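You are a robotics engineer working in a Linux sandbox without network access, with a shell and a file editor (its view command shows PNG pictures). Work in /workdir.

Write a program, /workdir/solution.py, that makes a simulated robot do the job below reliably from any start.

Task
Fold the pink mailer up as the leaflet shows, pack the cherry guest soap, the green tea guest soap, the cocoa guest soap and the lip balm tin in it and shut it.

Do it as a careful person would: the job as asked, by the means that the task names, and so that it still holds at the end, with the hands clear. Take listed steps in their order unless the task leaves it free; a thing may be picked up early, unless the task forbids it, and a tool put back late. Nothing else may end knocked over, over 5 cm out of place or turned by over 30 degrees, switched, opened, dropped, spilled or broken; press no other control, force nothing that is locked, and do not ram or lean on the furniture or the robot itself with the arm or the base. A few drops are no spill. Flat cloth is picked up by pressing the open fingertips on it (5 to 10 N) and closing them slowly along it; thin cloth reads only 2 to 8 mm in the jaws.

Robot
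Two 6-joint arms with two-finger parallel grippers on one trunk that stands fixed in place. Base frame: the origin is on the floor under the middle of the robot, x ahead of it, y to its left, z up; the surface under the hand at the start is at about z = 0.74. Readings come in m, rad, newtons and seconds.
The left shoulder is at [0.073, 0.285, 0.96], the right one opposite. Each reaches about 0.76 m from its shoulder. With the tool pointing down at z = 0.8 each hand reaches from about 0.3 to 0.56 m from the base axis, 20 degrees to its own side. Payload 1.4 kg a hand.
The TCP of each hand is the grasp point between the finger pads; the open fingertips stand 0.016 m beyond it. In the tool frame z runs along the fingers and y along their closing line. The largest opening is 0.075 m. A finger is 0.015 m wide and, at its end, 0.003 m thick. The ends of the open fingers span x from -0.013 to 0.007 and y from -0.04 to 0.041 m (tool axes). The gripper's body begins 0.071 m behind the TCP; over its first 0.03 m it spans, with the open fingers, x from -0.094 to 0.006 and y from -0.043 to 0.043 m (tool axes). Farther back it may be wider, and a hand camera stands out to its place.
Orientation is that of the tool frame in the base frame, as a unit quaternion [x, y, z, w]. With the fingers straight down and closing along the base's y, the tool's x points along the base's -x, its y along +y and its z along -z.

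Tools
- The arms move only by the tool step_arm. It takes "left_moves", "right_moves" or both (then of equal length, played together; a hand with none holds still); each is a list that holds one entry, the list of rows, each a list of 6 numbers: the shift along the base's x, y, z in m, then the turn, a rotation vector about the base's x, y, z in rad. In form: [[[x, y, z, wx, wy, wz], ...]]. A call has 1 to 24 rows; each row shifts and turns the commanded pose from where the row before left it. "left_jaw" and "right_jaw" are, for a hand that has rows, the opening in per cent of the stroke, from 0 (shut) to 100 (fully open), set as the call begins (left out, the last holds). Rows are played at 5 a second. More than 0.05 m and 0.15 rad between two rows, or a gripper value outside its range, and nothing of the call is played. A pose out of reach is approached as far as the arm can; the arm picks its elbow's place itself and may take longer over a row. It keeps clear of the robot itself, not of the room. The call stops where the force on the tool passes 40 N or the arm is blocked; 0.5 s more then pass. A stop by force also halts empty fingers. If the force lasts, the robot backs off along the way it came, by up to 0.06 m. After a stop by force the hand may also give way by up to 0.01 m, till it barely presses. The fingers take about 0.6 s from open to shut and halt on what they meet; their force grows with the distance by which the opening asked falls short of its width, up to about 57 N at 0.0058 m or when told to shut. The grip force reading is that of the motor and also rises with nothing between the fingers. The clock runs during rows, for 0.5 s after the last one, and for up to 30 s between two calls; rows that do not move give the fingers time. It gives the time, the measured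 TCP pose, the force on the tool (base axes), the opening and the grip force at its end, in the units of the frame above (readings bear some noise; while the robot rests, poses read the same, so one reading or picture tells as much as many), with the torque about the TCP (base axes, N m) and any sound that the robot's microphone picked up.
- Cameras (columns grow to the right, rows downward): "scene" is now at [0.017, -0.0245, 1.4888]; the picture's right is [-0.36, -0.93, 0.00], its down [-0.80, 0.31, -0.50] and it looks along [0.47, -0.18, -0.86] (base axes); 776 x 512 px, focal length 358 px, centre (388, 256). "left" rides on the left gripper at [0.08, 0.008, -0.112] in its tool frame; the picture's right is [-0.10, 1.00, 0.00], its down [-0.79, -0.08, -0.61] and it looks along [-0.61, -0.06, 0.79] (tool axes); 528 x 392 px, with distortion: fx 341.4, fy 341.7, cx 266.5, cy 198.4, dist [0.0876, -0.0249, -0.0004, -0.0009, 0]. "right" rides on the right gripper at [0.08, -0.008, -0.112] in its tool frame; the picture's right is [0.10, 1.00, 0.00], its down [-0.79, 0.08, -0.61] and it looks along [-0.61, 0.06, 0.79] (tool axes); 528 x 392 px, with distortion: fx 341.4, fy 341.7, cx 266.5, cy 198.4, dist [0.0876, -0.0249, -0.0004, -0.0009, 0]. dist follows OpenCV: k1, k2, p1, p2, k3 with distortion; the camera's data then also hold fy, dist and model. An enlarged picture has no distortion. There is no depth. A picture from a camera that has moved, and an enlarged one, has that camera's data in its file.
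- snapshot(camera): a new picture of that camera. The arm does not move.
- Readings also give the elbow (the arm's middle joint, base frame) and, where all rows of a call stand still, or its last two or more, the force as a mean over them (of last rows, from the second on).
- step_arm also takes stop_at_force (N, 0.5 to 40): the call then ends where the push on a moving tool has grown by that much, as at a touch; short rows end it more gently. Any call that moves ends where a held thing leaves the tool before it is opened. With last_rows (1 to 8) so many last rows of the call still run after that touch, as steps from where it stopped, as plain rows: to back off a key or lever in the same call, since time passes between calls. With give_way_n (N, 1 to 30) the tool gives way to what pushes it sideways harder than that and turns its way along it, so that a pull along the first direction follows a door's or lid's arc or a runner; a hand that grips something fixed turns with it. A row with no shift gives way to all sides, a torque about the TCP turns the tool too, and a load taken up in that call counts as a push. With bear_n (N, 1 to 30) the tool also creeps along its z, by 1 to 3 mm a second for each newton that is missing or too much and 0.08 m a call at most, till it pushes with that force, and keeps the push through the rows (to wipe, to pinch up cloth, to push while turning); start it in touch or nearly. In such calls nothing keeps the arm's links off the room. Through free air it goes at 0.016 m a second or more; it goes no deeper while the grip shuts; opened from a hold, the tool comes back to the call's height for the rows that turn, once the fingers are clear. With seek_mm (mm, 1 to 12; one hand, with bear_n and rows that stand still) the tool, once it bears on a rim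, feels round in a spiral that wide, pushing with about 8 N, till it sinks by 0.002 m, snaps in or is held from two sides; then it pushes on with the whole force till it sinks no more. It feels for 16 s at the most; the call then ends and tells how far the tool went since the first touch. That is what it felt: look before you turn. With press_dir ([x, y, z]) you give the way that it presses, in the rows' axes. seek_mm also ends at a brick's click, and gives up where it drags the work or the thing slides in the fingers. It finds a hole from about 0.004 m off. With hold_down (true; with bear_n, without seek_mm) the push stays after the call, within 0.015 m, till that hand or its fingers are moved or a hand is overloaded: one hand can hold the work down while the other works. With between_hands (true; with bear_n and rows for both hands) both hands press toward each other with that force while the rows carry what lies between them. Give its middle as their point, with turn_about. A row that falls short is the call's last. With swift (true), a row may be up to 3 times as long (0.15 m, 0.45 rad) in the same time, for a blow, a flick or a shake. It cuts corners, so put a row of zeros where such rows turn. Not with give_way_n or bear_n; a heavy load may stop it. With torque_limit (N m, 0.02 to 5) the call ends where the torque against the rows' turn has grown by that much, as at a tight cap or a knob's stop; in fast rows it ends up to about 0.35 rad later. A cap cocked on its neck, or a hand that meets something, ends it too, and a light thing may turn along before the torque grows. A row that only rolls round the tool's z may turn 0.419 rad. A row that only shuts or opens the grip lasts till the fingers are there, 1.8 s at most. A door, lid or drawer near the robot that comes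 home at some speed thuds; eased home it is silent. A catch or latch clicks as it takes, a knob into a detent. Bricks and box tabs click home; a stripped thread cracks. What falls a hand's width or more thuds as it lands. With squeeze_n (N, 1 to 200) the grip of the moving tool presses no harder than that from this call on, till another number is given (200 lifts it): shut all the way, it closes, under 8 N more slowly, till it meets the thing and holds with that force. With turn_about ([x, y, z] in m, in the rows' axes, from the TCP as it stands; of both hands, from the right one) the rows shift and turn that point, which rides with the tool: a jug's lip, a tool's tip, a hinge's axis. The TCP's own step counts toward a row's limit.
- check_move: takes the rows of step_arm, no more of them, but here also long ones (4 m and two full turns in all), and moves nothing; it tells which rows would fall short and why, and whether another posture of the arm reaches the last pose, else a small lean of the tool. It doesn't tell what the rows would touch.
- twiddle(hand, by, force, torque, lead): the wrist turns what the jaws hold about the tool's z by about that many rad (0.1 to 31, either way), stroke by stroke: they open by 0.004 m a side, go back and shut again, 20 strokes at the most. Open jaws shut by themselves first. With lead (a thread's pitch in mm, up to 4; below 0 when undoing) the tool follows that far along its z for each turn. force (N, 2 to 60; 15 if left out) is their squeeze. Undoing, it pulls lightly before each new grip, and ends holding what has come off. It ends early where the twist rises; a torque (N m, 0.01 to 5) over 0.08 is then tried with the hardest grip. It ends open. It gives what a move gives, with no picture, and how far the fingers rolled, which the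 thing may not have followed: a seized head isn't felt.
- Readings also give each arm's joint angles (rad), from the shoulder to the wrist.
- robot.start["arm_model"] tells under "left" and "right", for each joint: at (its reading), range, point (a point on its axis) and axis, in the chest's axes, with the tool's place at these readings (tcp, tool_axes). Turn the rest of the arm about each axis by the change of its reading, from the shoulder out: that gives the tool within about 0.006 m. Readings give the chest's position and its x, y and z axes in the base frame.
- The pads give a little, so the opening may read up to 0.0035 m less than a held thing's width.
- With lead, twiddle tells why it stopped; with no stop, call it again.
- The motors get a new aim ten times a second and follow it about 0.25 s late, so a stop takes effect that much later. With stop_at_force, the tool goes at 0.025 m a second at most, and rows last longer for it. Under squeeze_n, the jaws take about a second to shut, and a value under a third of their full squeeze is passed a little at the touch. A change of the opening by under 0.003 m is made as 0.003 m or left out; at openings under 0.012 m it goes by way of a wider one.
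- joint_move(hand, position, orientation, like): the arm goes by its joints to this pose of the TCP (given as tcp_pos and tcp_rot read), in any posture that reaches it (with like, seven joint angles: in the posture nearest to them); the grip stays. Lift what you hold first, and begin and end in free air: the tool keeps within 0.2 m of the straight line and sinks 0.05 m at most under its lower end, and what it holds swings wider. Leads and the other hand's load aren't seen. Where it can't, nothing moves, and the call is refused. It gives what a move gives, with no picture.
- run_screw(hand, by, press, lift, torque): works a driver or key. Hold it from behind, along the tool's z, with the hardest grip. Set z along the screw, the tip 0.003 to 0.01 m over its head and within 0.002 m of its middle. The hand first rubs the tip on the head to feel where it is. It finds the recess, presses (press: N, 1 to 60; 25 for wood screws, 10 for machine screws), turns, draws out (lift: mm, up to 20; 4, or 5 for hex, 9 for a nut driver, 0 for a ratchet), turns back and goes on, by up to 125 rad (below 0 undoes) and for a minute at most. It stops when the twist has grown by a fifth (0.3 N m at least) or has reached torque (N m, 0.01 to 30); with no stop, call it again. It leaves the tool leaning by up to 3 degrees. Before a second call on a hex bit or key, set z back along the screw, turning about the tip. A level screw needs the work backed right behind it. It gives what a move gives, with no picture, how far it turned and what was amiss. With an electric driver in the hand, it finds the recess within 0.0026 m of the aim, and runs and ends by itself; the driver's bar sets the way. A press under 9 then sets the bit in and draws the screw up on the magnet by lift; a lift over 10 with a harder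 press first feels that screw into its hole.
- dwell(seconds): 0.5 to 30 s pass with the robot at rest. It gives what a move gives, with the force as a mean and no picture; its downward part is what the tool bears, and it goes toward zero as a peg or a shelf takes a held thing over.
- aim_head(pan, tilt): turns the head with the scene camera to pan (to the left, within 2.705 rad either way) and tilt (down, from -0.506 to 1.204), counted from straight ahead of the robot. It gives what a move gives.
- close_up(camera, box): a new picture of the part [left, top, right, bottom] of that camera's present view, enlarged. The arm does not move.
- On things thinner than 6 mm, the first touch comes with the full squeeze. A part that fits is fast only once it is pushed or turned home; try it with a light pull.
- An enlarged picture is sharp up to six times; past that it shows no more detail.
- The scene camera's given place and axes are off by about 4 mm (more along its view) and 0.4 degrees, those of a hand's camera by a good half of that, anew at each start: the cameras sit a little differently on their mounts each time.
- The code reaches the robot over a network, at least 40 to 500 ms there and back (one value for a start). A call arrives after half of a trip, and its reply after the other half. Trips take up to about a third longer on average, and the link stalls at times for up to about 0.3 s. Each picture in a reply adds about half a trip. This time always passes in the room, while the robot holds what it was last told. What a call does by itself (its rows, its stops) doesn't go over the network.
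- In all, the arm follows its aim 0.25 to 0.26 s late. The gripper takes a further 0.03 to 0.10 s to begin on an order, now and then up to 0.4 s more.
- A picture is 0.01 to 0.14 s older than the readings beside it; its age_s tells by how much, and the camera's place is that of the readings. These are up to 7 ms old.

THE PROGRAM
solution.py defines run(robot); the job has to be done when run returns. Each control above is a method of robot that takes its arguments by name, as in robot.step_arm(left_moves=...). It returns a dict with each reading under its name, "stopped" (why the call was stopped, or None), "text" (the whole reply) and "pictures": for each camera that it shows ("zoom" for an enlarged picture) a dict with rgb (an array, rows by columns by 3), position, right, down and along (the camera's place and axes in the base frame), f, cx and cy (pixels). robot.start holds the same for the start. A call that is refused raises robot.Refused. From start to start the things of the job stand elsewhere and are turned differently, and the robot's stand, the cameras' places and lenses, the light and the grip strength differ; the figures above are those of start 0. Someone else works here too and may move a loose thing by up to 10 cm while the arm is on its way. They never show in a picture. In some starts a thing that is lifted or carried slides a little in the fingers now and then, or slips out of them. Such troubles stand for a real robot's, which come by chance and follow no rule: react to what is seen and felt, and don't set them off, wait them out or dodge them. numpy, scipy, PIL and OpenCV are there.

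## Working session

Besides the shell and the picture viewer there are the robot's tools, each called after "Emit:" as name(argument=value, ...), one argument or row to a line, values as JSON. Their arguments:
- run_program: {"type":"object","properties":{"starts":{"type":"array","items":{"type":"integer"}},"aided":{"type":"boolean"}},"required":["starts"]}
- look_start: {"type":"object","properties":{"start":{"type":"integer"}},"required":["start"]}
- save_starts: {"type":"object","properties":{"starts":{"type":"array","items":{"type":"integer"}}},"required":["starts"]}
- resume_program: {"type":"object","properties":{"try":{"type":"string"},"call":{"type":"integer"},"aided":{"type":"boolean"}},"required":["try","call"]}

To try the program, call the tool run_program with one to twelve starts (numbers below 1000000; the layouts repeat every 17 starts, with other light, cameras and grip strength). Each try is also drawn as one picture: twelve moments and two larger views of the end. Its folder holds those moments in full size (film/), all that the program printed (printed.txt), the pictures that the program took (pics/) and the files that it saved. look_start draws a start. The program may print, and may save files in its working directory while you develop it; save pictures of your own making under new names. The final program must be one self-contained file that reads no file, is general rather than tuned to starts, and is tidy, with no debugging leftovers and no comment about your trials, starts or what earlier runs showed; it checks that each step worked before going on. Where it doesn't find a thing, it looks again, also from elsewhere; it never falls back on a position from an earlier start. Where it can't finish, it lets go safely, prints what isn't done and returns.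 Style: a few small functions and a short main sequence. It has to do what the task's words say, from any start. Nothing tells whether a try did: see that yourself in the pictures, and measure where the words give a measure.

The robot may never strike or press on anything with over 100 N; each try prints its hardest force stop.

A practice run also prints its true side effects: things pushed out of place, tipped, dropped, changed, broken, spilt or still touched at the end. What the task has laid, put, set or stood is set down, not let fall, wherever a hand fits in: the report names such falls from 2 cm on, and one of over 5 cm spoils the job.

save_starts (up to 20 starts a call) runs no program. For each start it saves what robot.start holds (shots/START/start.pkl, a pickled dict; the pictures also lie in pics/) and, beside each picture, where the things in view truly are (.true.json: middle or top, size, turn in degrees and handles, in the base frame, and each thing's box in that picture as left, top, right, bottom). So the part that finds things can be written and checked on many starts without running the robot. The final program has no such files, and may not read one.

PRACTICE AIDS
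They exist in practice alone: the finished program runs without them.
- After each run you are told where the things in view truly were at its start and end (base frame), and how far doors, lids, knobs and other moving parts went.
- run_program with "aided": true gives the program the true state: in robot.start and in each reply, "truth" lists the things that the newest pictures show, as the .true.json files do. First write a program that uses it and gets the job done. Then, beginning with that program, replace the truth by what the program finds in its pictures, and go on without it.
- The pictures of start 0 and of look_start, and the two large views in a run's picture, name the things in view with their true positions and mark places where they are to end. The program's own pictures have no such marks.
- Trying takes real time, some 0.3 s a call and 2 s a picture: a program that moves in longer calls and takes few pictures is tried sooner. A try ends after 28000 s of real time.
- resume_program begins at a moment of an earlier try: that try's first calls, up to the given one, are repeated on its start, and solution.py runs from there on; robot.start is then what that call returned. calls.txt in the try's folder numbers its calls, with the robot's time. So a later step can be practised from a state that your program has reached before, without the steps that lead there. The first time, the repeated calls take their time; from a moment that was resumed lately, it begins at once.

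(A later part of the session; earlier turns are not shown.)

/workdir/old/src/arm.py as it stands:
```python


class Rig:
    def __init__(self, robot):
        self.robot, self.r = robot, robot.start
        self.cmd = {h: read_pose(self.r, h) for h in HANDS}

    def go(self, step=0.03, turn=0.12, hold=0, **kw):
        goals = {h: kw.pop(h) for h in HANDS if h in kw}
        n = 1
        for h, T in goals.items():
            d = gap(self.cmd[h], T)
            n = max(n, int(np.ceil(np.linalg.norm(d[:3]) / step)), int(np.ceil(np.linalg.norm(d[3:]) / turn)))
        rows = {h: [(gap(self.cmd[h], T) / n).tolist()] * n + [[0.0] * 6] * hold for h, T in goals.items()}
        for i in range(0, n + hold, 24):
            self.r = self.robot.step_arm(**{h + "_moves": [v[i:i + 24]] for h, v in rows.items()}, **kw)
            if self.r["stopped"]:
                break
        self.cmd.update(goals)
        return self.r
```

```bash
cd /workdir; ls; wc -l src/*.py; cat solution.py; cat dev.py
```

```text
G.pkl
G2.pkl
cal_1.pkl
cal_14.pkl
calfit.py
caltest.py
cs.pkl
dev.py
e1.py
ed.py
exp.py
fitbody.py
fitcol.py
fitcol2.py
gd2.pkl
gd2.py
gdata.py
geo.py
last.sh
lay.py
mock.py
mocksum.sh
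mont.py
off.py
offcal.py
old
pics
runs
shots
solution.py
src
src_141
start0
states.pkl
stiff.py
stiff2.py
stiff3.py
sum.sh
t.py
t1.py
t2.py
t3.py
t4.py
t5.out
t5.py
t6.py
t7.pkl
t7.py
t8.py
tab.py
tend.py
topview.py
tv.py
vis.py
  102 src/a_math.py
  134 src/b_arm.py
   60 src/c_card.py
  157 src/d_eye.py
  279 src/e_rig.py
  173 src/f_sight.py
  165 src/g_moves.py
  171 src/h_walls.py
  192 src/i_sides.py
  146 src/j_goods.py
  107 src/k_lid.py
  111 src/z_main.py
 1797 total
exec(open('/workdir/dev.py').read())
def run(robot):
    global BEND
    BEND=(114,124)[int(abs(robot.start['left_tcp_pos'][0])*1e4+.5)%2]
    def go(rig):
        P('BEND',BEND); whole(rig)
    session(robot,go)
import glob,pickle,os,copy,time,sys,traceback,inspect as _ins
for _f in sorted(glob.glob('/workdir/src/*.py')): exec(compile(open(_f).read(),_f,'exec'))
np.set_printoptions(precision=1,suppress=True,linewidth=220)
SN={'front':'F','back':'B','lid':'L','tuck':'T'}
for _h in SIDE:
    for _a,_b in (('outer','o'),('top','t'),('inner','i'),('front_ear','fe'),('back_ear','be'),('wing','w')): SN[f'{_h}_{_a}']=_h[0]+_b
def tname(n):
    n=n[12:].replace(' wall','').replace('lid wing','wing'); return 'tuck' if 'tuck' in n else n.replace(' ','_')
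def xyy(M): return np.array([M[0,3],M[1,3],azimuth(M[:3,0])])
def iv(v): return '['+' '.join(f'{x:.0f}' for x in v)+']'
class D: film=(); when=lambda who:True; log=sys.stdout; n=0; rig=None; seen={}; shown={}; mt=None; lastmt=None; items={}; t0=time.time(); gauge=np.zeros(3); states={}
def P(*a): print(*a,file=D.log,flush=True)
def caller():
    fr=[f.name for f in traceback.extract_stack() if '/src/' in f.filename and f.name not in ('send','play','go','do','bear','<lambda>','<listcomp>')]
    return '/'.join(fr[-2:])
def truth(r):
    for t in r.get('truth') or []:
        if t['name']=='pink mailer': D.mt=(round(t['centre'][0]*1e3),round(t['centre'][1]*1e3),round(t['yaw']+90),round(t['tilt']))
        elif 'now' in t: D.seen[tname(t['name'])]=t['now']
        elif ('soap' in t['name'] or 'tin' in t['name'] or 'board' in t['name']) and 'centre' in t and 'goal' not in t['name']: D.items[t['name']]=(*np.round(np.array(t['centre'])*1e3),t['yaw']+90,t['tilt'])
def changes():
    c={k:v for k,v in D.seen.items() if abs(v-D.shown.get(k,0))>1.4}; D.shown.update(c)
    o=' '.join(f'{SN.get(k,k)}={v:.0f}' for k,v in c.items())
    if D.mt and (D.lastmt is None or max(abs(np.array(D.mt)-D.lastmt))>1): o+=f' M{iv(D.mt)}'; D.lastmt=D.mt
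    for k,v in D.items.items():
        if k in D.shown and max(abs(np.array(v)-D.shown[k]))>3: o+=f' {k[:5]}{iv(v)}'; D.shown[k]=v
        D.shown.setdefault(k,v)
    return o
class Spy:
    def __init__(s,robot): s.robot,s.start,s.Refused=robot,robot.start,robot.Refused; truth(s.start)
    def __getattr__(s,k):
        def f(**kw):
            D.n+=1; r=getattr(s.robot,k)(**kw); truth(r); return r
        return f
_send=Rig.send
def shot(s,cams=None):
    for cam in cams or D.film:
        if cam=='scene':
            first=s.robot.start['pictures']['scene']; p=apply(inv(s.scene)@s.M,grid([-130,260],[-230,230],[0,170])); px=p[:,:2]/p[:,2:]*first['f']+[first['cx'],first['cy']]
            size=np.array(first['rgb'].shape[1::-1]); box=[*np.clip(px.min(0),0,size-80),*np.clip(px.max(0),80,size)]
        else: box=[0,0,528,392]
        n=D.n; cv2.imwrite(f'f{n:03d}{cam[0]}.png',s.robot.close_up(camera=cam,box=[int(k) for k in box])['pictures']['zoom']['rgb'][...,::-1])
def send(s,aims,**kw):
    r=_send(s,aims,**kw); c=changes(); who=caller()
    if 'travel' in who and not c and not r: return r
    if r and 'left the tool' not in r:
        P('   STOPPED',*[f'{h.name[0]} q{iv(np.degrees(h.q))} aim{iv(np.degrees(p[-1]))}' for h,p in aims.items()],[k for k in s.reply if ' ' in k and len(k)>20])
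        if 'reach' in r:
            h,p=next(iter(aims.items())); A,B=chain(h.name,np.array([h.q,p[-1]]))[6]@TCP
            P('   CHECK',s.robot.check_move(**{h.name+'_moves':[[(gap(A,B)/[1000,1000,1000,1,1,1]).tolist()]]})['text'][:400].replace('\n',' '))
    o=f'{D.n} {who} '
    for i,h in enumerate(aims):
        F=(h.push()@(s.M@h.mirror)[:3,:3])
        if i==0 or h.bearing is None: o+=f"{h.name[0]}{iv(h.place()[:3,3])}P{iv(F)}"+(f"w{h.opening:.1f}/{h.squeeze:.0f} " if 1<h.opening<72 else ' ')
    P(o+c+(f' STOP {r[:200]}' if r else '')+(f" [{s.reply['heard']}]" if s.reply.get('heard') else ''))
    lag=max(abs(h.aim-h.q).max() for h in s.hands.values())
    if lag>0.16: P(f'   LAG {lag:.2f}')
    if D.film and D.when(who): shot(s)
    return r
Rig.send=send
_track=track
def track(rig,views,loose={}):
    global fit
    f0=fit; res=[]
    def spyfit(*a): r=f0(*a); res.append(f'{r[2]}/{r[3]:.2f}'); return r
    fit=spyfit; before=xyy(rig.M)
    try: ok=_track(rig,views,loose)
    finally: fit=f0
    err=xyy(rig.M)-np.array(D.mt[:3])-D.gauge if D.mt else 0
    bad=' '.join(f'{SN[k]}{rig.angles.get(k,0):.0f}({v:.0f})' for k,v in D.seen.items() if abs(rig.angles.get(k,0)-v)>5 or k in loose)
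    P(f'{D.n} track {"" if ok else "FAIL"}',*res,'moved',iv(xyy(rig.M)-before),'err',err,bad,changes())
    pickle.dump((before,rig.M,rig.angles,dict(D.seen),D.mt,D.gauge,loose,[(v.picture,v.C,v.balls) for v in views]),open(f'track{D.n:03d}.pkl','wb'))
    return ok
_choose=Hand.choose
def ways(h,k):
    R=k.T[:3,:3]; return f"{np.degrees(np.arccos(-R[2,2])):.0f}>{azimuth(R[:,2]):.0f}"
def choose(s,keys,cost=0,**kw):
    r=_choose(s,keys,cost,**kw); m=np.min([s.room(s.posture(k.T),k.jaw,k.state,**kw) for k in r[0]],0)
    P(f'   choose {s.name[0]} {caller()} {r[2]:.1f}',ways(s,r[0][0]),iv(m)); return r
Hand.choose=choose
_sweep=sweep
def sweep(h,stages,*a,**kw):
    ks=_sweep(h,stages,*a,**kw); P('   sweep',h.name[0],*[ways(h,k) for k in ks],iv(np.min([h.room(h.posture(k.T),k.jaw,k.state,**kw) for k in ks],0))); return ks
_best=best_place
def best_place(rig,jobs,*a,**kw):
    M,c=_best(rig,jobs,*a,**kw)
    P('   place',jobs[0][0].name[0],iv(xyy(rig.M)),'->',iv(xyy(M)),f'{c:.1f}',*[iv(np.min([h.room(h.posture(k.T,M),k.jaw,mates=()) for g,k in jobs if g is h],0)[:4]) for h in dict(jobs)],f'rim {rig.ground.gap(apply(M,MAILER.edges(panels(np.eye(4),rig.angles))[0])).min():.0f}'); return M,c
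def snapshot(rig):
    return copy.deepcopy(({k:v for k,v in vars(rig).items() if k not in ('robot','reply','hands','ground')},vars(rig.ground),{n:{k:v for k,v in vars(h).items() if k not in ('rig','radii')} for n,h in rig.hands.items()},D.gauge))
def restore(rig,st):
    st[0].setdefault('goods',{})
    vars(rig).update(st[0]); vars(rig.ground).update(st[1]); D.gauge=st[3]
    for n,h in rig.hands.items(): vars(h).update(st[2][n]); h.read(rig.reply); h.aim=h.aim
def mark(rig,name):
    D.states[D.n]=snapshot(rig); pickle.dump(D.states,open('states.pkl','wb')); P(f'=== {D.n} {name} t={rig.reply["clock"]:.0f} real={time.time()-D.t0:.0f}')
def marked(name):
    f=globals()[name]
    def g(a,*b,**kw):
        rig=a if isinstance(a,Rig) else a.rig; mark(rig,name+('' if a is rig else ' '+a.name)); return f(a,*b,**kw)
    globals()[name]=g
_survey=survey
def survey(rig):
    log=D.log; D.log=open('survey.txt','a')
    try: views=_survey(rig); pickle.dump((rig.M,D.items,[(v.picture,v.C,v.balls) for v in views]),open("survey.pkl","wb"))
    finally: D.log=log
    D.gauge=xyy(rig.M)-D.mt[:3] if D.mt else D.gauge; P('gauge',D.gauge,'edge',rig.ground.edge)
    cv2.imwrite('ground.png',np.uint8(np.clip(np.dstack([rig.ground.distances[0]*4+40*(rig.ground.distances[0]>0),rig.ground.distances[1]*4+40*(rig.ground.distances[1]>0),rig.ground.seen[0]*20]),0,255))[::-1,::-1]); return views
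for _n in 'survey lay_out take_front_wall break_back_crease raise_back_wall raise_front_wall hold_box fold_ear prop_walls raise_flap roll_over lock set_box take_stock pack fold_wing fold_tuck shut_lid'.split():
    if _n in globals(): marked(_n)
_run=run
def print(*a,file=None,flush=False):
    import builtins
    if file is None and D.log is not sys.stdout:
        e=sys.exc_info()[1]; P('RETRY',*a,' '.join(f.name for f in traceback.extract_tb(e.__traceback__) if '/src/' in f.filename) if e else '')
        if e: mark(D.rig,'TROUBLE'); shot(D.rig,['scene'])
        D.troubles=getattr(D,'troubles',0)+1
        if D.troubles>getattr(D,'most',3): raise RuntimeError('too many troubles')
    builtins.print(*a,file=file,flush=flush)
def whole(rig,first=0):
    steps=[find_things,fold_box,pack_goods,close_box][first:]
    while steps and attempt(rig,steps[0]): steps.pop(0)
    clear_hands(rig,False); P('LEFT',[s.__name__ for s in steps],{k:round(v) for k,v in D.seen.items()})
def session(robot,steps,resume=None):
    D.log=open('log.txt','w'); spy=Spy(robot)
    if resume:
        f=f'/workdir/runs/{resume[0]}/start.pkl'
        spy.start={**robot.start,'pictures':pickle.load(open(f if os.path.exists(f) else f'/workdir/shots/{resume[0].split("start")[1]}/start.pkl','rb'))['pictures']}
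    pickle.dump(spy.start,open('start.pkl','wb')); rig=D.rig=Rig(spy)
    if resume: D.n=resume[1]; restore(rig,pickle.load(open(f'/workdir/runs/{resume[0]}/states.pkl','rb'))[resume[1]])
    try:
        steps(rig); mark(rig,'END')
    except Exception as e:
        P('FAILED',repr(e),'' if isinstance(e,Trouble) else traceback.format_exc()[-900:],' '.join(f.name for f in traceback.extract_tb(e.__traceback__) if '/src/' in f.filename)); mark(rig,'FAILED')
```

```bash
cd /workdir; cat src/a_math.py src/b_arm.py src/c_card.py src/d_eye.py
```

```text
import re
from collections import namedtuple

import cv2
import numpy as np
from scipy.optimize import least_squares
from scipy.spatial.transform import Rotation

X, Y, Z = np.eye(3)
ZERO = np.zeros(3)
SIDE = {"left": 1, "right": -1}
OTHER = {"left": "right", "right": "left"}
TABLE = 740.0


def spin(v):
    return cv2.Rodrigues(np.asarray(v, float))[0]


def rot(axis, degrees):
    return spin(np.asarray(axis, float) / np.linalg.norm(axis) * np.radians(degrees))


def turns(axis, angle):
    """Rotation matrices about a coordinate axis, for an array of angles in rad."""
    R = np.zeros(np.shape(angle) + (3, 3))
    i, j = (axis + 1) % 3, (axis + 2) % 3
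    R[..., axis, axis] = 1
    R[..., i, i] = R[..., j, j] = np.cos(angle)
    R[..., j, i] = np.sin(angle)
    R[..., i, j] = -R[..., j, i]
    return R


def pose(p, R=np.eye(3)):
    T = np.zeros(np.broadcast_shapes(np.shape(p)[:-1], np.shape(R)[:-2]) + (4, 4))
    T[..., :3, :3], T[..., :3, 3], T[..., 3, 3] = R, p, 1
    return T


def inv(T):
    return pose(-T[:3, :3].T @ T[:3, 3], T[:3, :3].T)


def apply(T, p):
    shift = T[..., None, :3, 3] if T.ndim > 2 else T[:3, 3]
    return np.asarray(p, float) @ np.swapaxes(T[..., :3, :3], -1, -2) + shift


def about(point, R):
    """The turn R about a point."""
    return pose(point - R @ np.asarray(point, float), R)


def gap(A, B):
    """The shift and the rotation vector that lead from one pose to another."""
    return np.r_[B[:3, 3] - A[:3, 3], Rotation.from_matrix(B[:3, :3] @ A[:3, :3].T).as_rotvec()]


def norm(v):
    return np.linalg.norm(v, axis=-1)


def unit(v):
    return v / np.maximum(norm(v), 1e-9)[..., None]


def nudge(x):
    """The pose for a shift and a rotation vector."""
    return pose(x[:3], spin(x[3:6]))


def slide(x, y, degrees):
    """Poses for shifts along the table and turns about the vertical."""
    return pose(np.stack(np.broadcast_arrays(x, y, 0.0), -1), turns(2, np.radians(degrees)))


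def grid(*axes):
    return np.stack(np.meshgrid(*axes, indexing="ij"), -1).reshape(-1, len(axes))


def between(A, B, count):
    """So many poses on the straight way from A, the last of them B."""
    d = gap(A, B)
    return np.array([pose(A[:3, 3] + f * d[:3], spin(f * d[3:]) @ A[:3, :3]) for f in np.linspace(0, 1, count + 1)[1:]])


def azimuth(v):
    return np.degrees(np.arctan2(v[..., 1], v[..., 0]))


def ramp(x, low, high):
    return np.clip((x - low) / (high - low), 0, 1)


class Trouble(Exception):
    pass


def require(condition, complaint):
    if not condition:
        raise Trouble(complaint)


# The arms. The working point of a hand is the middle between its fingertips.
DOWN = np.diag([-1.0, 1.0, -1.0])
UPPER, FORE, CRANK, WRIST = 263.93, 245.0, 60.06, 74.73
TIP, TCP = np.array([44.0, 0.0, 181.56]), pose([0, 0, -16.0])
LOW = np.array([-2.583, -1.536, 0.5, -1.536, -1.536, -2.059])
HIGH = np.array([3.019, 2.059, 3.054, 1.536, 1.536, 2.059])
STIFFNESS = np.array([80, 80, 80, 10, 10, 10]) * 1000.0
FRICTION = np.radians([0.3, 0.8, 0.5, 0.5, 0.4, 0.3])
SHELF = np.array([[-1000, -440, 795], [162, 440, 860]])

# Spheres that cover an arm: link (6 hand, 3 wrist, 2 forearm), x, y, z, radius, and whether it rides on a finger.
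# Those with a y have a twin on the other side.
BALLS = [(6, 0, 1, -5, 5, 1), (6, -1, 2, -15, 7, 1), (6, -4, 2, -26, 9, 1), (6, -17, 2, -26, 6, 1), (6, -3, 3, -42, 9, 1),
         (6, -16, 3, -42, 9, 1), (6, -30, 3, -40, 7, 1), (6, -4, 6, -60, 11, 1), (6, -24, 6, -60, 11, 1),
         (6, -46, 6, -58, 10, 1), (6, -6, 10, -80, 13, 1), (6, -35, 10, -78, 13, 1), (6, -62, 10, -76, 13, 1),
         (6, -85, 12, -79, 13, 1), (6, -10, 30, -100, 15, 0), (6, -44, 30, -100, 15, 0), (6, -82, 30, -101, 15, 0),
         (6, -10, 0, -100, 15, 0), (6, -84, 0, -111, 20, 0), (6, -44, 0, -134, 31, 0), (6, -45, 0, -177, 33, 0),
         (6, 84, 0, -137, 20, 0), (6, 45, 0, -140, 10, 0), (6, 10, 0, -140, 10, 0),
         (3, -73, 0, 78, 30, 0), (3, -71, 0, 51, 30, 0), (3, -5, 0, 4, 49, 0),
         (2, -60, 0, 195, 38, 0), (2, -60, 0, 135, 37, 0), (2, -60, 0, 75, 40, 0)]
BALLS = np.array(BALLS + [(k, x, -y, z, r, -f) for k, x, y, z, r, f in BALLS if y], float)
RADII = BALLS[:, 4]
AT_TIP = (BALLS[:, 0] == 6) & (BALLS[:, 3] > -30)


def shoulder(hand):
    return np.array([60.0, 300.0 * SIDE[hand], 960.0])


def chain(hand, q):
    """The frames of the six joints and of the fingertips, for an array of joint angles."""
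    s = SIDE[hand]
    steps = ((shoulder(hand), 2, -s), (20 * X, 1, 1), (UPPER * Z, 1, 1), ([-CRANK, 0, FORE], 1, 1),
             (WRIST * Z, 0, -s), (0 * Z, 2, -s))
    frames = [np.eye(4)]
    for k, (link, axis, sign) in enumerate(steps):
        frames.append(frames[-1] @ pose(link, turns(axis, sign * q[..., k])))
    return frames[1:] + [frames[-1] @ pose(TIP)]


def joints(hand, T):
    """The joint angles for an array of fingertip poses; out of reach, the elbow's angle falls under its range."""
    s, R = SIDE[hand], T[..., :3, :3]
    w = T[..., :3, 3] - R @ TIP - shoulder(hand)
    yaw = np.arctan2(w[..., 1], w[..., 0])
    R = turns(2, -yaw) @ R
    pitch = np.arctan2(R[..., 0, 2], R[..., 2, 2]) % (2 * np.pi)
    R = turns(1, -pitch) @ R
    r, z = norm(w[..., :2]) - 20 - WRIST * np.sin(pitch), w[..., 2] - WRIST * np.cos(pitch)
    fore = np.hypot(FORE, CRANK)
    c = (r * r + z * z - UPPER ** 2 - fore ** 2) / (2 * UPPER * fore)
    bend = np.arccos(np.clip(c, -1, 1))
    q2 = np.arctan2(r, z) - np.arctan2(fore * np.sin(bend), UPPER + fore * np.cos(bend))
    q3 = bend + np.arctan2(CRANK, FORE) - np.maximum(c - 1, 0) * 10
    return np.stack([-s * yaw, q2, q3, pitch - q2 - q3, -s * np.arctan2(-R[..., 1, 2], R[..., 2, 2]),
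                     -s * np.arctan2(-R[..., 0, 1], R[..., 0, 0])], -1)


def jacobian(hand, q, point=ZERO):
    """How a point of the hand shifts (three columns) and the hand turns (three more) with each joint."""
    frames, s = np.stack(chain(hand, q), -3), SIDE[hand]
    axes = (frames[..., :6, :3, :3] @ np.array([-s * Z, Y, Y, Y, -s * X, -s * Z])[..., None])[..., 0]
    levers = frames[..., 6:, :3, :] @ [*point, 1] - frames[..., :6, :3, 3]
    return np.concatenate([np.cross(axes, levers), axes], -1)


def spheres(hand, q, opening):
    frames, local = chain(hand, q), BALLS[:, 1:4] + np.outer(BALLS[:, 5], Y) * opening / 2
    centres = np.zeros(q.shape[:-1] + (len(BALLS), 3), np.float32)
    for k in (2, 3, 6):
        on = BALLS[:, 0] == k
        centres[..., on, :] = local[on] @ np.swapaxes(frames[k][..., :3, :3], -1, -2) + frames[k][..., None, :3, 3]
    return centres


def shelf_gap(centres):
    to_shelf = norm(np.maximum(0, np.maximum(SHELF[0] - centres, centres - SHELF[1])))
    return (np.minimum(to_shelf, norm(abs(centres) - shoulder("left")) - 62) - RADII).min(-1)


def arm_gap(a, b):
    d = (a * a).sum(-1)[..., :, None] + (b * b).sum(-1)[..., None, :] - 2 * a @ np.swapaxes(b, -1, -2)
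    return (np.sqrt(np.maximum(d, 0)) - RADII[:, None] - RADII).min((-1, -2))


class Arm:
    """One arm: its joints as read and as commanded, and the errors between what is read and what is true."""

    def __init__(self, name, reply):
        self.name, self.errors = name, np.zeros(17)
        self.read(reply)
        self.aim = self.q
        self.mount = TCP @ inv(self.tcp) @ camera_pose(reply["pictures"][name])

    def read(self, reply):
        R = Rotation.from_quat(reply[self.name + "_tcp_rot"]).as_matrix()
        self.tcp = pose(np.array(reply[self.name + "_tcp_pos"]) * 1000, R)
        self.q = joints(self.name, self.tcp @ inv(TCP))
        self.opening, self.squeeze = max(reply[self.name + "_width"] * 1000, 0), reply[self.name + "_finger_force"]

    def stand(self, errors=None):
        e = self.errors if errors is None else errors
        return pose(e[12:15]) @ about(shoulder(self.name), spin([e[15], e[16], 0]))

    def tip(self, q=None, errors=None):
        e = self.errors if errors is None else errors
        return self.stand(e) @ chain(self.name, (self.q if q is None else q) + e[:6])[6]

    def camera(self, q=None, errors=None):
        return self.tip(q, errors) @ self.mount @ nudge((self.errors if errors is None else errors)[6:12])

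    def solve(self, T):
        return joints(self.name, inv(self.stand()) @ T) - self.errors[:6]

    def balls(self, q, opening):
        return apply(self.stand(), spheres(self.name, q + self.errors[:6], opening))

    def body(self):
        """Spheres (rows of centre and radius) around the whole arm as it stands."""
        frames = chain(self.name, self.q)
        upper = np.linspace(frames[1][:3, 3], frames[2][:3, 3], 7)
        return np.r_[np.c_[self.balls(self.q, self.opening), RADII], np.c_[upper, np.full(7, 45)]]

    def leaning(self, q, force, point=ZERO, torque=ZERO, most=0.15):
        """The command that makes the soft joints rest at q while the hand pushes with this force, or as hard as it may."""
        lag = jacobian(self.name, q, point) @ np.r_[force, torque] / STIFFNESS
        return q + lag / np.maximum(abs(lag).max(-1, keepdims=True) / most, 1)

    def push(self):
        """The force with which the fingertips push, from how far the joints trail their command."""
        J = jacobian(self.name, self.q)[:, :3]
        return np.linalg.lstsq(J / (STIFFNESS * FRICTION)[:, None], (self.aim - self.q) / FRICTION, rcond=None)[0]


# The mailer as a flat drawing: x toward the lid, y to the left, from the middle of its floor.
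# A panel is given by its parent, a point on its crease, the axis about which it folds up, and its outline.
CARD = 3.0
EAR = [(67.3, 100), (67.3, 156.8), (70.5, 160), (109.8, 160), (122.7, 137), (125.5, 100)]
PANELS = {
    "base": (None, None, None, [(-64, -103.2), (-64, 103.2), (64, 103.2), (64, -103.2)]),
    "front": ("base", (-64, 0), Y, [(-64, -101.3), (-127, -101.3), (-127, -10.3), (-121.5, -9), (-118, -5.5), (-116.5, 0),
                                    (-118, 5.5), (-121.5, 9), (-127, 10.3), (-127, 101.3), (-64, 101.3)]),
    "back": ("base", (64, 0), -Y, [(64, -101.3), (64, 101.3), (127.3, 101.3), (127.3, -101.3)]),
    "lid": ("back", (127.3, 0), -Y, [(127.3, -93.7), (127.3, 93.7), (252, 93.7), (252, -93.7)]),
    "tuck": ("lid", (251, 0), -Y, [(251, -88.3), (251, 88.3), (288, 88.3), (296, 86.7), (303, 82), (307.8, 75), (309.5, 67),
                                   (309.5, -67), (307.8, -75), (303, -82), (296, -86.7), (288, -88.3)]),
}
for _h, _s in SIDE.items():
    for _name, _parent, _v, _shape in (
            ("front_ear", "front", 99.8, [(-u, v) for u, v in EAR]),
            ("back_ear", "back", 99.8, EAR),
            ("outer", "base", 103.2, [(-64.2, 103.2), (-65.3, 110), (-65.3, 167.6), (65.3, 167.6), (65.3, 110), (64.2, 103.2)]),
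            ("top", _h + "_outer", 166.4, [(-61.3, 166.4), (-61.2, 173.1), (61.2, 173.1), (61.3, 166.4)]),
            ("inner", _h + "_top", 173.1, [(-61.2, 173.1), (-58.2, 234.5), (58.2, 234.5), (61.2, 173.1)]),
            ("wing", "lid", 91.4, [(129.8, 91.4), (131, 102), (135.5, 111), (143, 120), (153, 129), (166, 138), (182, 147),
                                   (226.2, 147), (246, 91.4)])):
        PANELS[f"{_h}_{_name}"] = (_parent, (0, _s * _v), _s * X, [(u, _s * v) for u, v in _shape])


def frames(M, angles):
    """Where each panel's part of the flat drawing lies, with the creases at these angles and the floor at M;
    but for a lift of the floor, a swing about its back crease and a roll about a side crease."""
    lift, swing, roll = (angles.get(name, 0.0) for name in ("lift", "swing", "roll"))
    M = M @ pose(lift * Z) @ about([64, 0, CARD / 2], rot(Y, swing)) @ about([0, -103 * np.sign(roll), 0], rot(X, roll))
    out = {}
    for name, (parent, at, axis, _) in PANELS.items():
        out[name] = out[parent] @ about([*at, CARD / 2], rot(axis, angles.get(name, 0.0))) if parent else M
    return out


def hull(outline, tolerance):
    return cv2.approxPolyDP(cv2.convexHull(np.float32(outline), clockwise=False), tolerance, True)[:, 0].astype(float)


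def prism(outline, low, high, tolerance=2.0):
    """The bounding planes (rows of normal and offset) of a convex prism: at least eight sides, then its two faces."""
    corners = hull(outline, tolerance)
    d = np.roll(corners, -1, 0) - corners
    n = np.c_[d[:, 1], -d[:, 0]] / norm(d)[:, None]
    sides = np.c_[n, np.zeros(len(n)), -(n @ np.array(outline).T).max(1)]
    return np.r_[sides[np.arange(max(len(n), 8)) % len(n)], [[0, 0, -1, low], [0, 0, 1, -high]]]


PRISMS = {name: prism(panel[3], 0, CARD) for name, panel in PANELS.items()}


def solid_gap(centres, radii, planes):
    """The least distance between the spheres and the prisms."""
    planes = np.float32(planes).transpose(1, 0, 2)
    d = planes[..., :3] @ np.float32(centres).reshape(-1, 3).T + planes[..., 3:]
    d = np.hypot(np.maximum(d[:8].max(0), 0), np.maximum(d[8:].max(0), 0)).min(0)
    return (d.reshape(centres.shape[:-1]) - radii).min(-1)


class Shape:
    """A thing made of flat convex parts: their planes, which of these show its colour, and points along their edges."""

    def __init__(self, outlines, height, creases=None):
        self.planes, self.coloured, rows = [], [], []
        for k, outline in enumerate(outlines):
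            planes = prism(outline, 0, height, 0.2)
            folds = [(abs(planes @ [*at, 0, 1]) < 2) & (abs(planes[:, :3] @ axis) < 0.01)
                     for at, axis in creases[k]] if creases else [True]
            self.planes.append(planes)
            self.coloured.append(np.any(folds, 0) | (planes[:, 2] != 0))
            corners = hull(outline, 0.2)
            for a, b in zip(corners, np.roll(corners, -1, 0)):
                count = int(norm(b - a) / (7 if creases else 3)) + 1
                rows += [(k, *a + (b - a) * (i + 0.5) / count, z, *unit(b - a), 0) for i in range(count) for z in (0, height)]
        rows = np.array(rows)
        self.owner, self.points, self.tangents = rows[:, 0].astype(int), rows[:, 1:4], rows[:, 4:]

    def edges(self, parts):
        R = parts[self.owner, :3, :3]
        return np.einsum("nij,nj->ni", R, self.points) + parts[self.owner, :3, 3], np.einsum("nij,nj->ni", R, self.tangents)

    def cast(self, parts, rays):
        """For rays from the origin: how many times their length they go to meet the thing, and whether it shows its colour."""
        depth, coloured = np.full(len(rays), np.inf), np.zeros(len(rays), bool)
        for planes, faces, T in zip(self.planes, self.coloured, parts):
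            planes = np.float32(planes @ inv(T))
            slope = planes[:, :3] @ np.float32(rays.T) + 1e-9
            t = -planes[:, 3:] / slope
            entry = np.where(slope < 0, t, 0)
            near = entry.max(0)
            hit = (near < np.where(slope > 0, t, np.inf).min(0)) & (near < depth)
            depth[hit], coloured[hit] = near[hit], faces[entry[:, hit].argmax(0)]
        return depth, coloured


MAILER = Shape([panel[3] for panel in PANELS.values()], CARD,
               [[(at, axis) for other, (parent, at, axis, _) in PANELS.items() if parent and name in (other, parent)]
                for name in PANELS])


def panels(M, angles):
    return np.array(list(frames(M, angles).values()))


def camera_pose(picture):
    u, _, vt = np.linalg.svd(np.array([picture["right"], picture["down"], picture["along"]], float).T)
    return pose(np.array(picture["position"]) * 1000, u @ vt)


class View:
    """A picture without distortion, its camera's place C, its colours, and where the robot is not in the way."""

    def __init__(self, picture, C, balls):
        self.picture, self.C, self.balls = picture, C, balls
        self.f, self.centre = picture["f"], np.array([picture["cx"], picture["cy"]])
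        logs = np.log(cv2.GaussianBlur(np.float32(picture["rgb"]), (0, 0), 0.8) + 10)
        red, blue = logs[..., 0] - logs[..., 1], logs[..., 2] - logs[..., 1]
        wood = (red > 0.08) & (red < 0.45) & (blue < -0.2) & (red + blue > -0.3)
        usual = np.median(np.r_[np.c_[red[wood], blue[wood], logs[..., 1][wood]][::17], [(0.21, -0.35, 5)]], 0)
        self.red, self.blue, self.light = red - float(usual[0] - 0.21), blue - float(usual[1] + 0.35), logs[..., 1] - float(usual[2])
        self.red[(picture["rgb"][..., 0] > 248) & (usual[2] > 5.32)] = 0.25
        self.pink = ramp(self.red + self.blue, -0.05, 0.29) * ramp(self.red - self.blue, -0.05, 0.05)
        self.wood = np.float32((abs(self.red - 0.23) < 0.12) & (self.blue < -0.23) & (abs(self.red + self.blue + 0.14) < 0.13))
        dark = np.uint8((self.light < -0.45) & (self.red < 0.16) & (self.red + self.blue < 0.15))
        size = int(np.clip(4 * self.f * C[2, 2] / (TABLE - C[2, 3]), 0, 60)) + 3
        dark, hidden = cv2.morphologyEx(dark, cv2.MORPH_OPEN, np.ones((size, size))), np.zeros_like(dark)
        for centre, radius in zip(apply(inv(C), balls[:, :3]), balls[:, 3]):
            if centre[2] > radius + 0.5 * norm(centre[:2]):
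                cv2.circle(hidden, np.int32(self.pixels(centre)), int(self.f * radius * norm(centre) / centre[2] ** 2), 1, -1)
        self.free, self.clear = (np.float32(1 - cv2.dilate(mask, np.ones((7, 7)))) for mask in (hidden, hidden | dark))

    def pixels(self, points):
        return points[..., :2] / np.maximum(points[..., 2:], 1) * self.f + self.centre

    def sample(self, image, points):
        """The image's values where these points (rows by columns, in the camera's frame) show; zero outside."""
        return cv2.remap(image, np.float32(self.pixels(points) - 0.5), None, cv2.INTER_LINEAR)

    def cover(self, M, angles):
        """The part of the picture that the mailer covers."""
        mask = np.zeros(self.pink.shape, np.uint8)
        for name, T in frames(inv(self.C) @ M, angles).items():
            corners = apply(T, [(*corner, CARD / 2) for corner in PANELS[name][3]])
            if corners[:, 2].min() > 20:
                cv2.fillPoly(mask, [np.int32(self.pixels(corners))], 1)
        return mask

    def match(self, shape, image, parts, reach):
        """Looks for the edges of the thing's colour near where they should be, with the parts given in the camera's frame.
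        Returns the edge points found, the planes of sight through their finds, and how many should have been seen."""
        points, along = shape.edges(parts)
        mask = self.clear if shape is MAILER else self.free
        seen = np.flatnonzero(self.sample(mask, points[None])[0] > 0.99)
        across = unit(np.cross(points[seen], along[seen]))
        (near, left), (far, right) = (shape.cast(parts, points[seen] + s * across) for s in (-0.4, 0.4))
        keep = (left != right) & (np.minimum(near, far) > 1 - 5 / norm(points[seen]))
        seen, across = seen[keep], (across * np.where(left, 1, -1)[:, None])[keep]
        if len(seen) < 10:
            return seen[:0], across[:0], 0
        s = np.arange(-30, 31) * max(reach / 20, 0.5 * np.median(points[seen, 2]) / self.f, 0.3)
        line = points[seen, None] + across[:, None] * s[:, None]
        values, clear, s = self.sample(image, line), self.sample(mask, line) > 0.99, s[3:-3]
        fall = (values[:, :-6] - values[:, 6:]) * (clear[:, :-6] & clear[:, 6:])
        best = np.argmax(fall * np.exp(-0.5 * (s / reach) ** 2), 1)
        peak = fall[np.arange(len(best)), best]
        weight = np.maximum(fall - 0.5 * peak[:, None], 1e-9) * (abs(np.arange(len(s)) - best[:, None]) < 6)
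        offset = weight @ s / weight.sum(1)
        good = (peak > 0.4) & (abs(offset) < 2 * reach)
        sight = unit(np.cross(points[seen] + across * offset[:, None], along[seen]))
        return seen[good], sight[good], len(seen)


def fit(shape, views, images, place, spread, reaches):
    """The numbers x for which the thing's parts, at place(x), lie on the edges in the pictures; x is expected within spread.
    Also returns the covariance of x, how many edge points fit, and their share of those that should be seen."""
    x, spread = np.zeros(len(spread)), np.array(spread, float)
    for reach in reaches:
        found = [view.match(shape, image, inv(view.C) @ place(x), reach) for view, image in zip(views, images)]

        def misfit(x):
            points = shape.edges(place(x))[0]
            return np.concatenate([(apply(inv(view.C), points[k]) * sight).sum(1) for view, (k, sight, _) in zip(views, found)])

        r, step = misfit(x), 0 * x
        J = np.array([(misfit(x + d) - r) / d.sum() for d in np.diag(spread / 1000)]).T
        for softness in (2, 1, 0.5, 0.35, 0.3):
            weighted = J.T / (1 + ((r + J @ step) / (reach * softness)) ** 2) / reach ** 2
            covariance = np.linalg.inv(weighted @ J + np.diag(spread ** -2))
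            step = -covariance @ (weighted @ r + x / spread ** 2)
        x += step
    count = (abs(r + J @ step) < 0.75 * reaches[-1]).sum()
    return x, covariance, count, count / max(sum(f[2] for f in found), 1)


def seek(score, M, reach, turn, step, turn_step):
    """The place along the table near M with the best score, by grids that grow finer."""
    for _ in range(3):
        shifts = np.arange(-(reach // step), reach // step + 1) * step
        places = M @ slide(*grid(shifts, shifts, np.arange(-(turn // turn_step), turn // turn_step + 1) * turn_step).T)
        scores = np.concatenate([score(np.float32(places[i:i + 2000])) for i in range(0, len(places), 2000)])
        M, reach, turn, step, turn_step = places[scores.argmax()], step, min(turn, turn_step), step / 2.5, turn_step / 2.5
    return M, scores.max()


def seek_mailer(views, M, angles, reach, turn):
    """The place near M where the mailer covers what is pink and leaves the wood around it bare."""
    marks = []
    for view in views:
        rays = apply(inv(view.C) @ M, grid(np.arange(-190, 380, 22), np.arange(-286, 287, 22), [0]))
        depth = MAILER.cast(inv(view.C) @ panels(M, angles), rays)[0]
        marks.append((apply(inv(M) @ view.C, rays * np.minimum(depth, 1)[:, None]), np.where(depth < 2, 1, -1),
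                      (np.float32(view.pink > 0.7) * (view.red < 0.5) - view.wood) * view.clear))
    return seek(lambda places: sum(view.sample(image, apply(inv(view.C) @ places, points)) @ signs
                                   for view, (points, signs, image) in zip(views, marks)), M, reach, turn, 25, 10)
```

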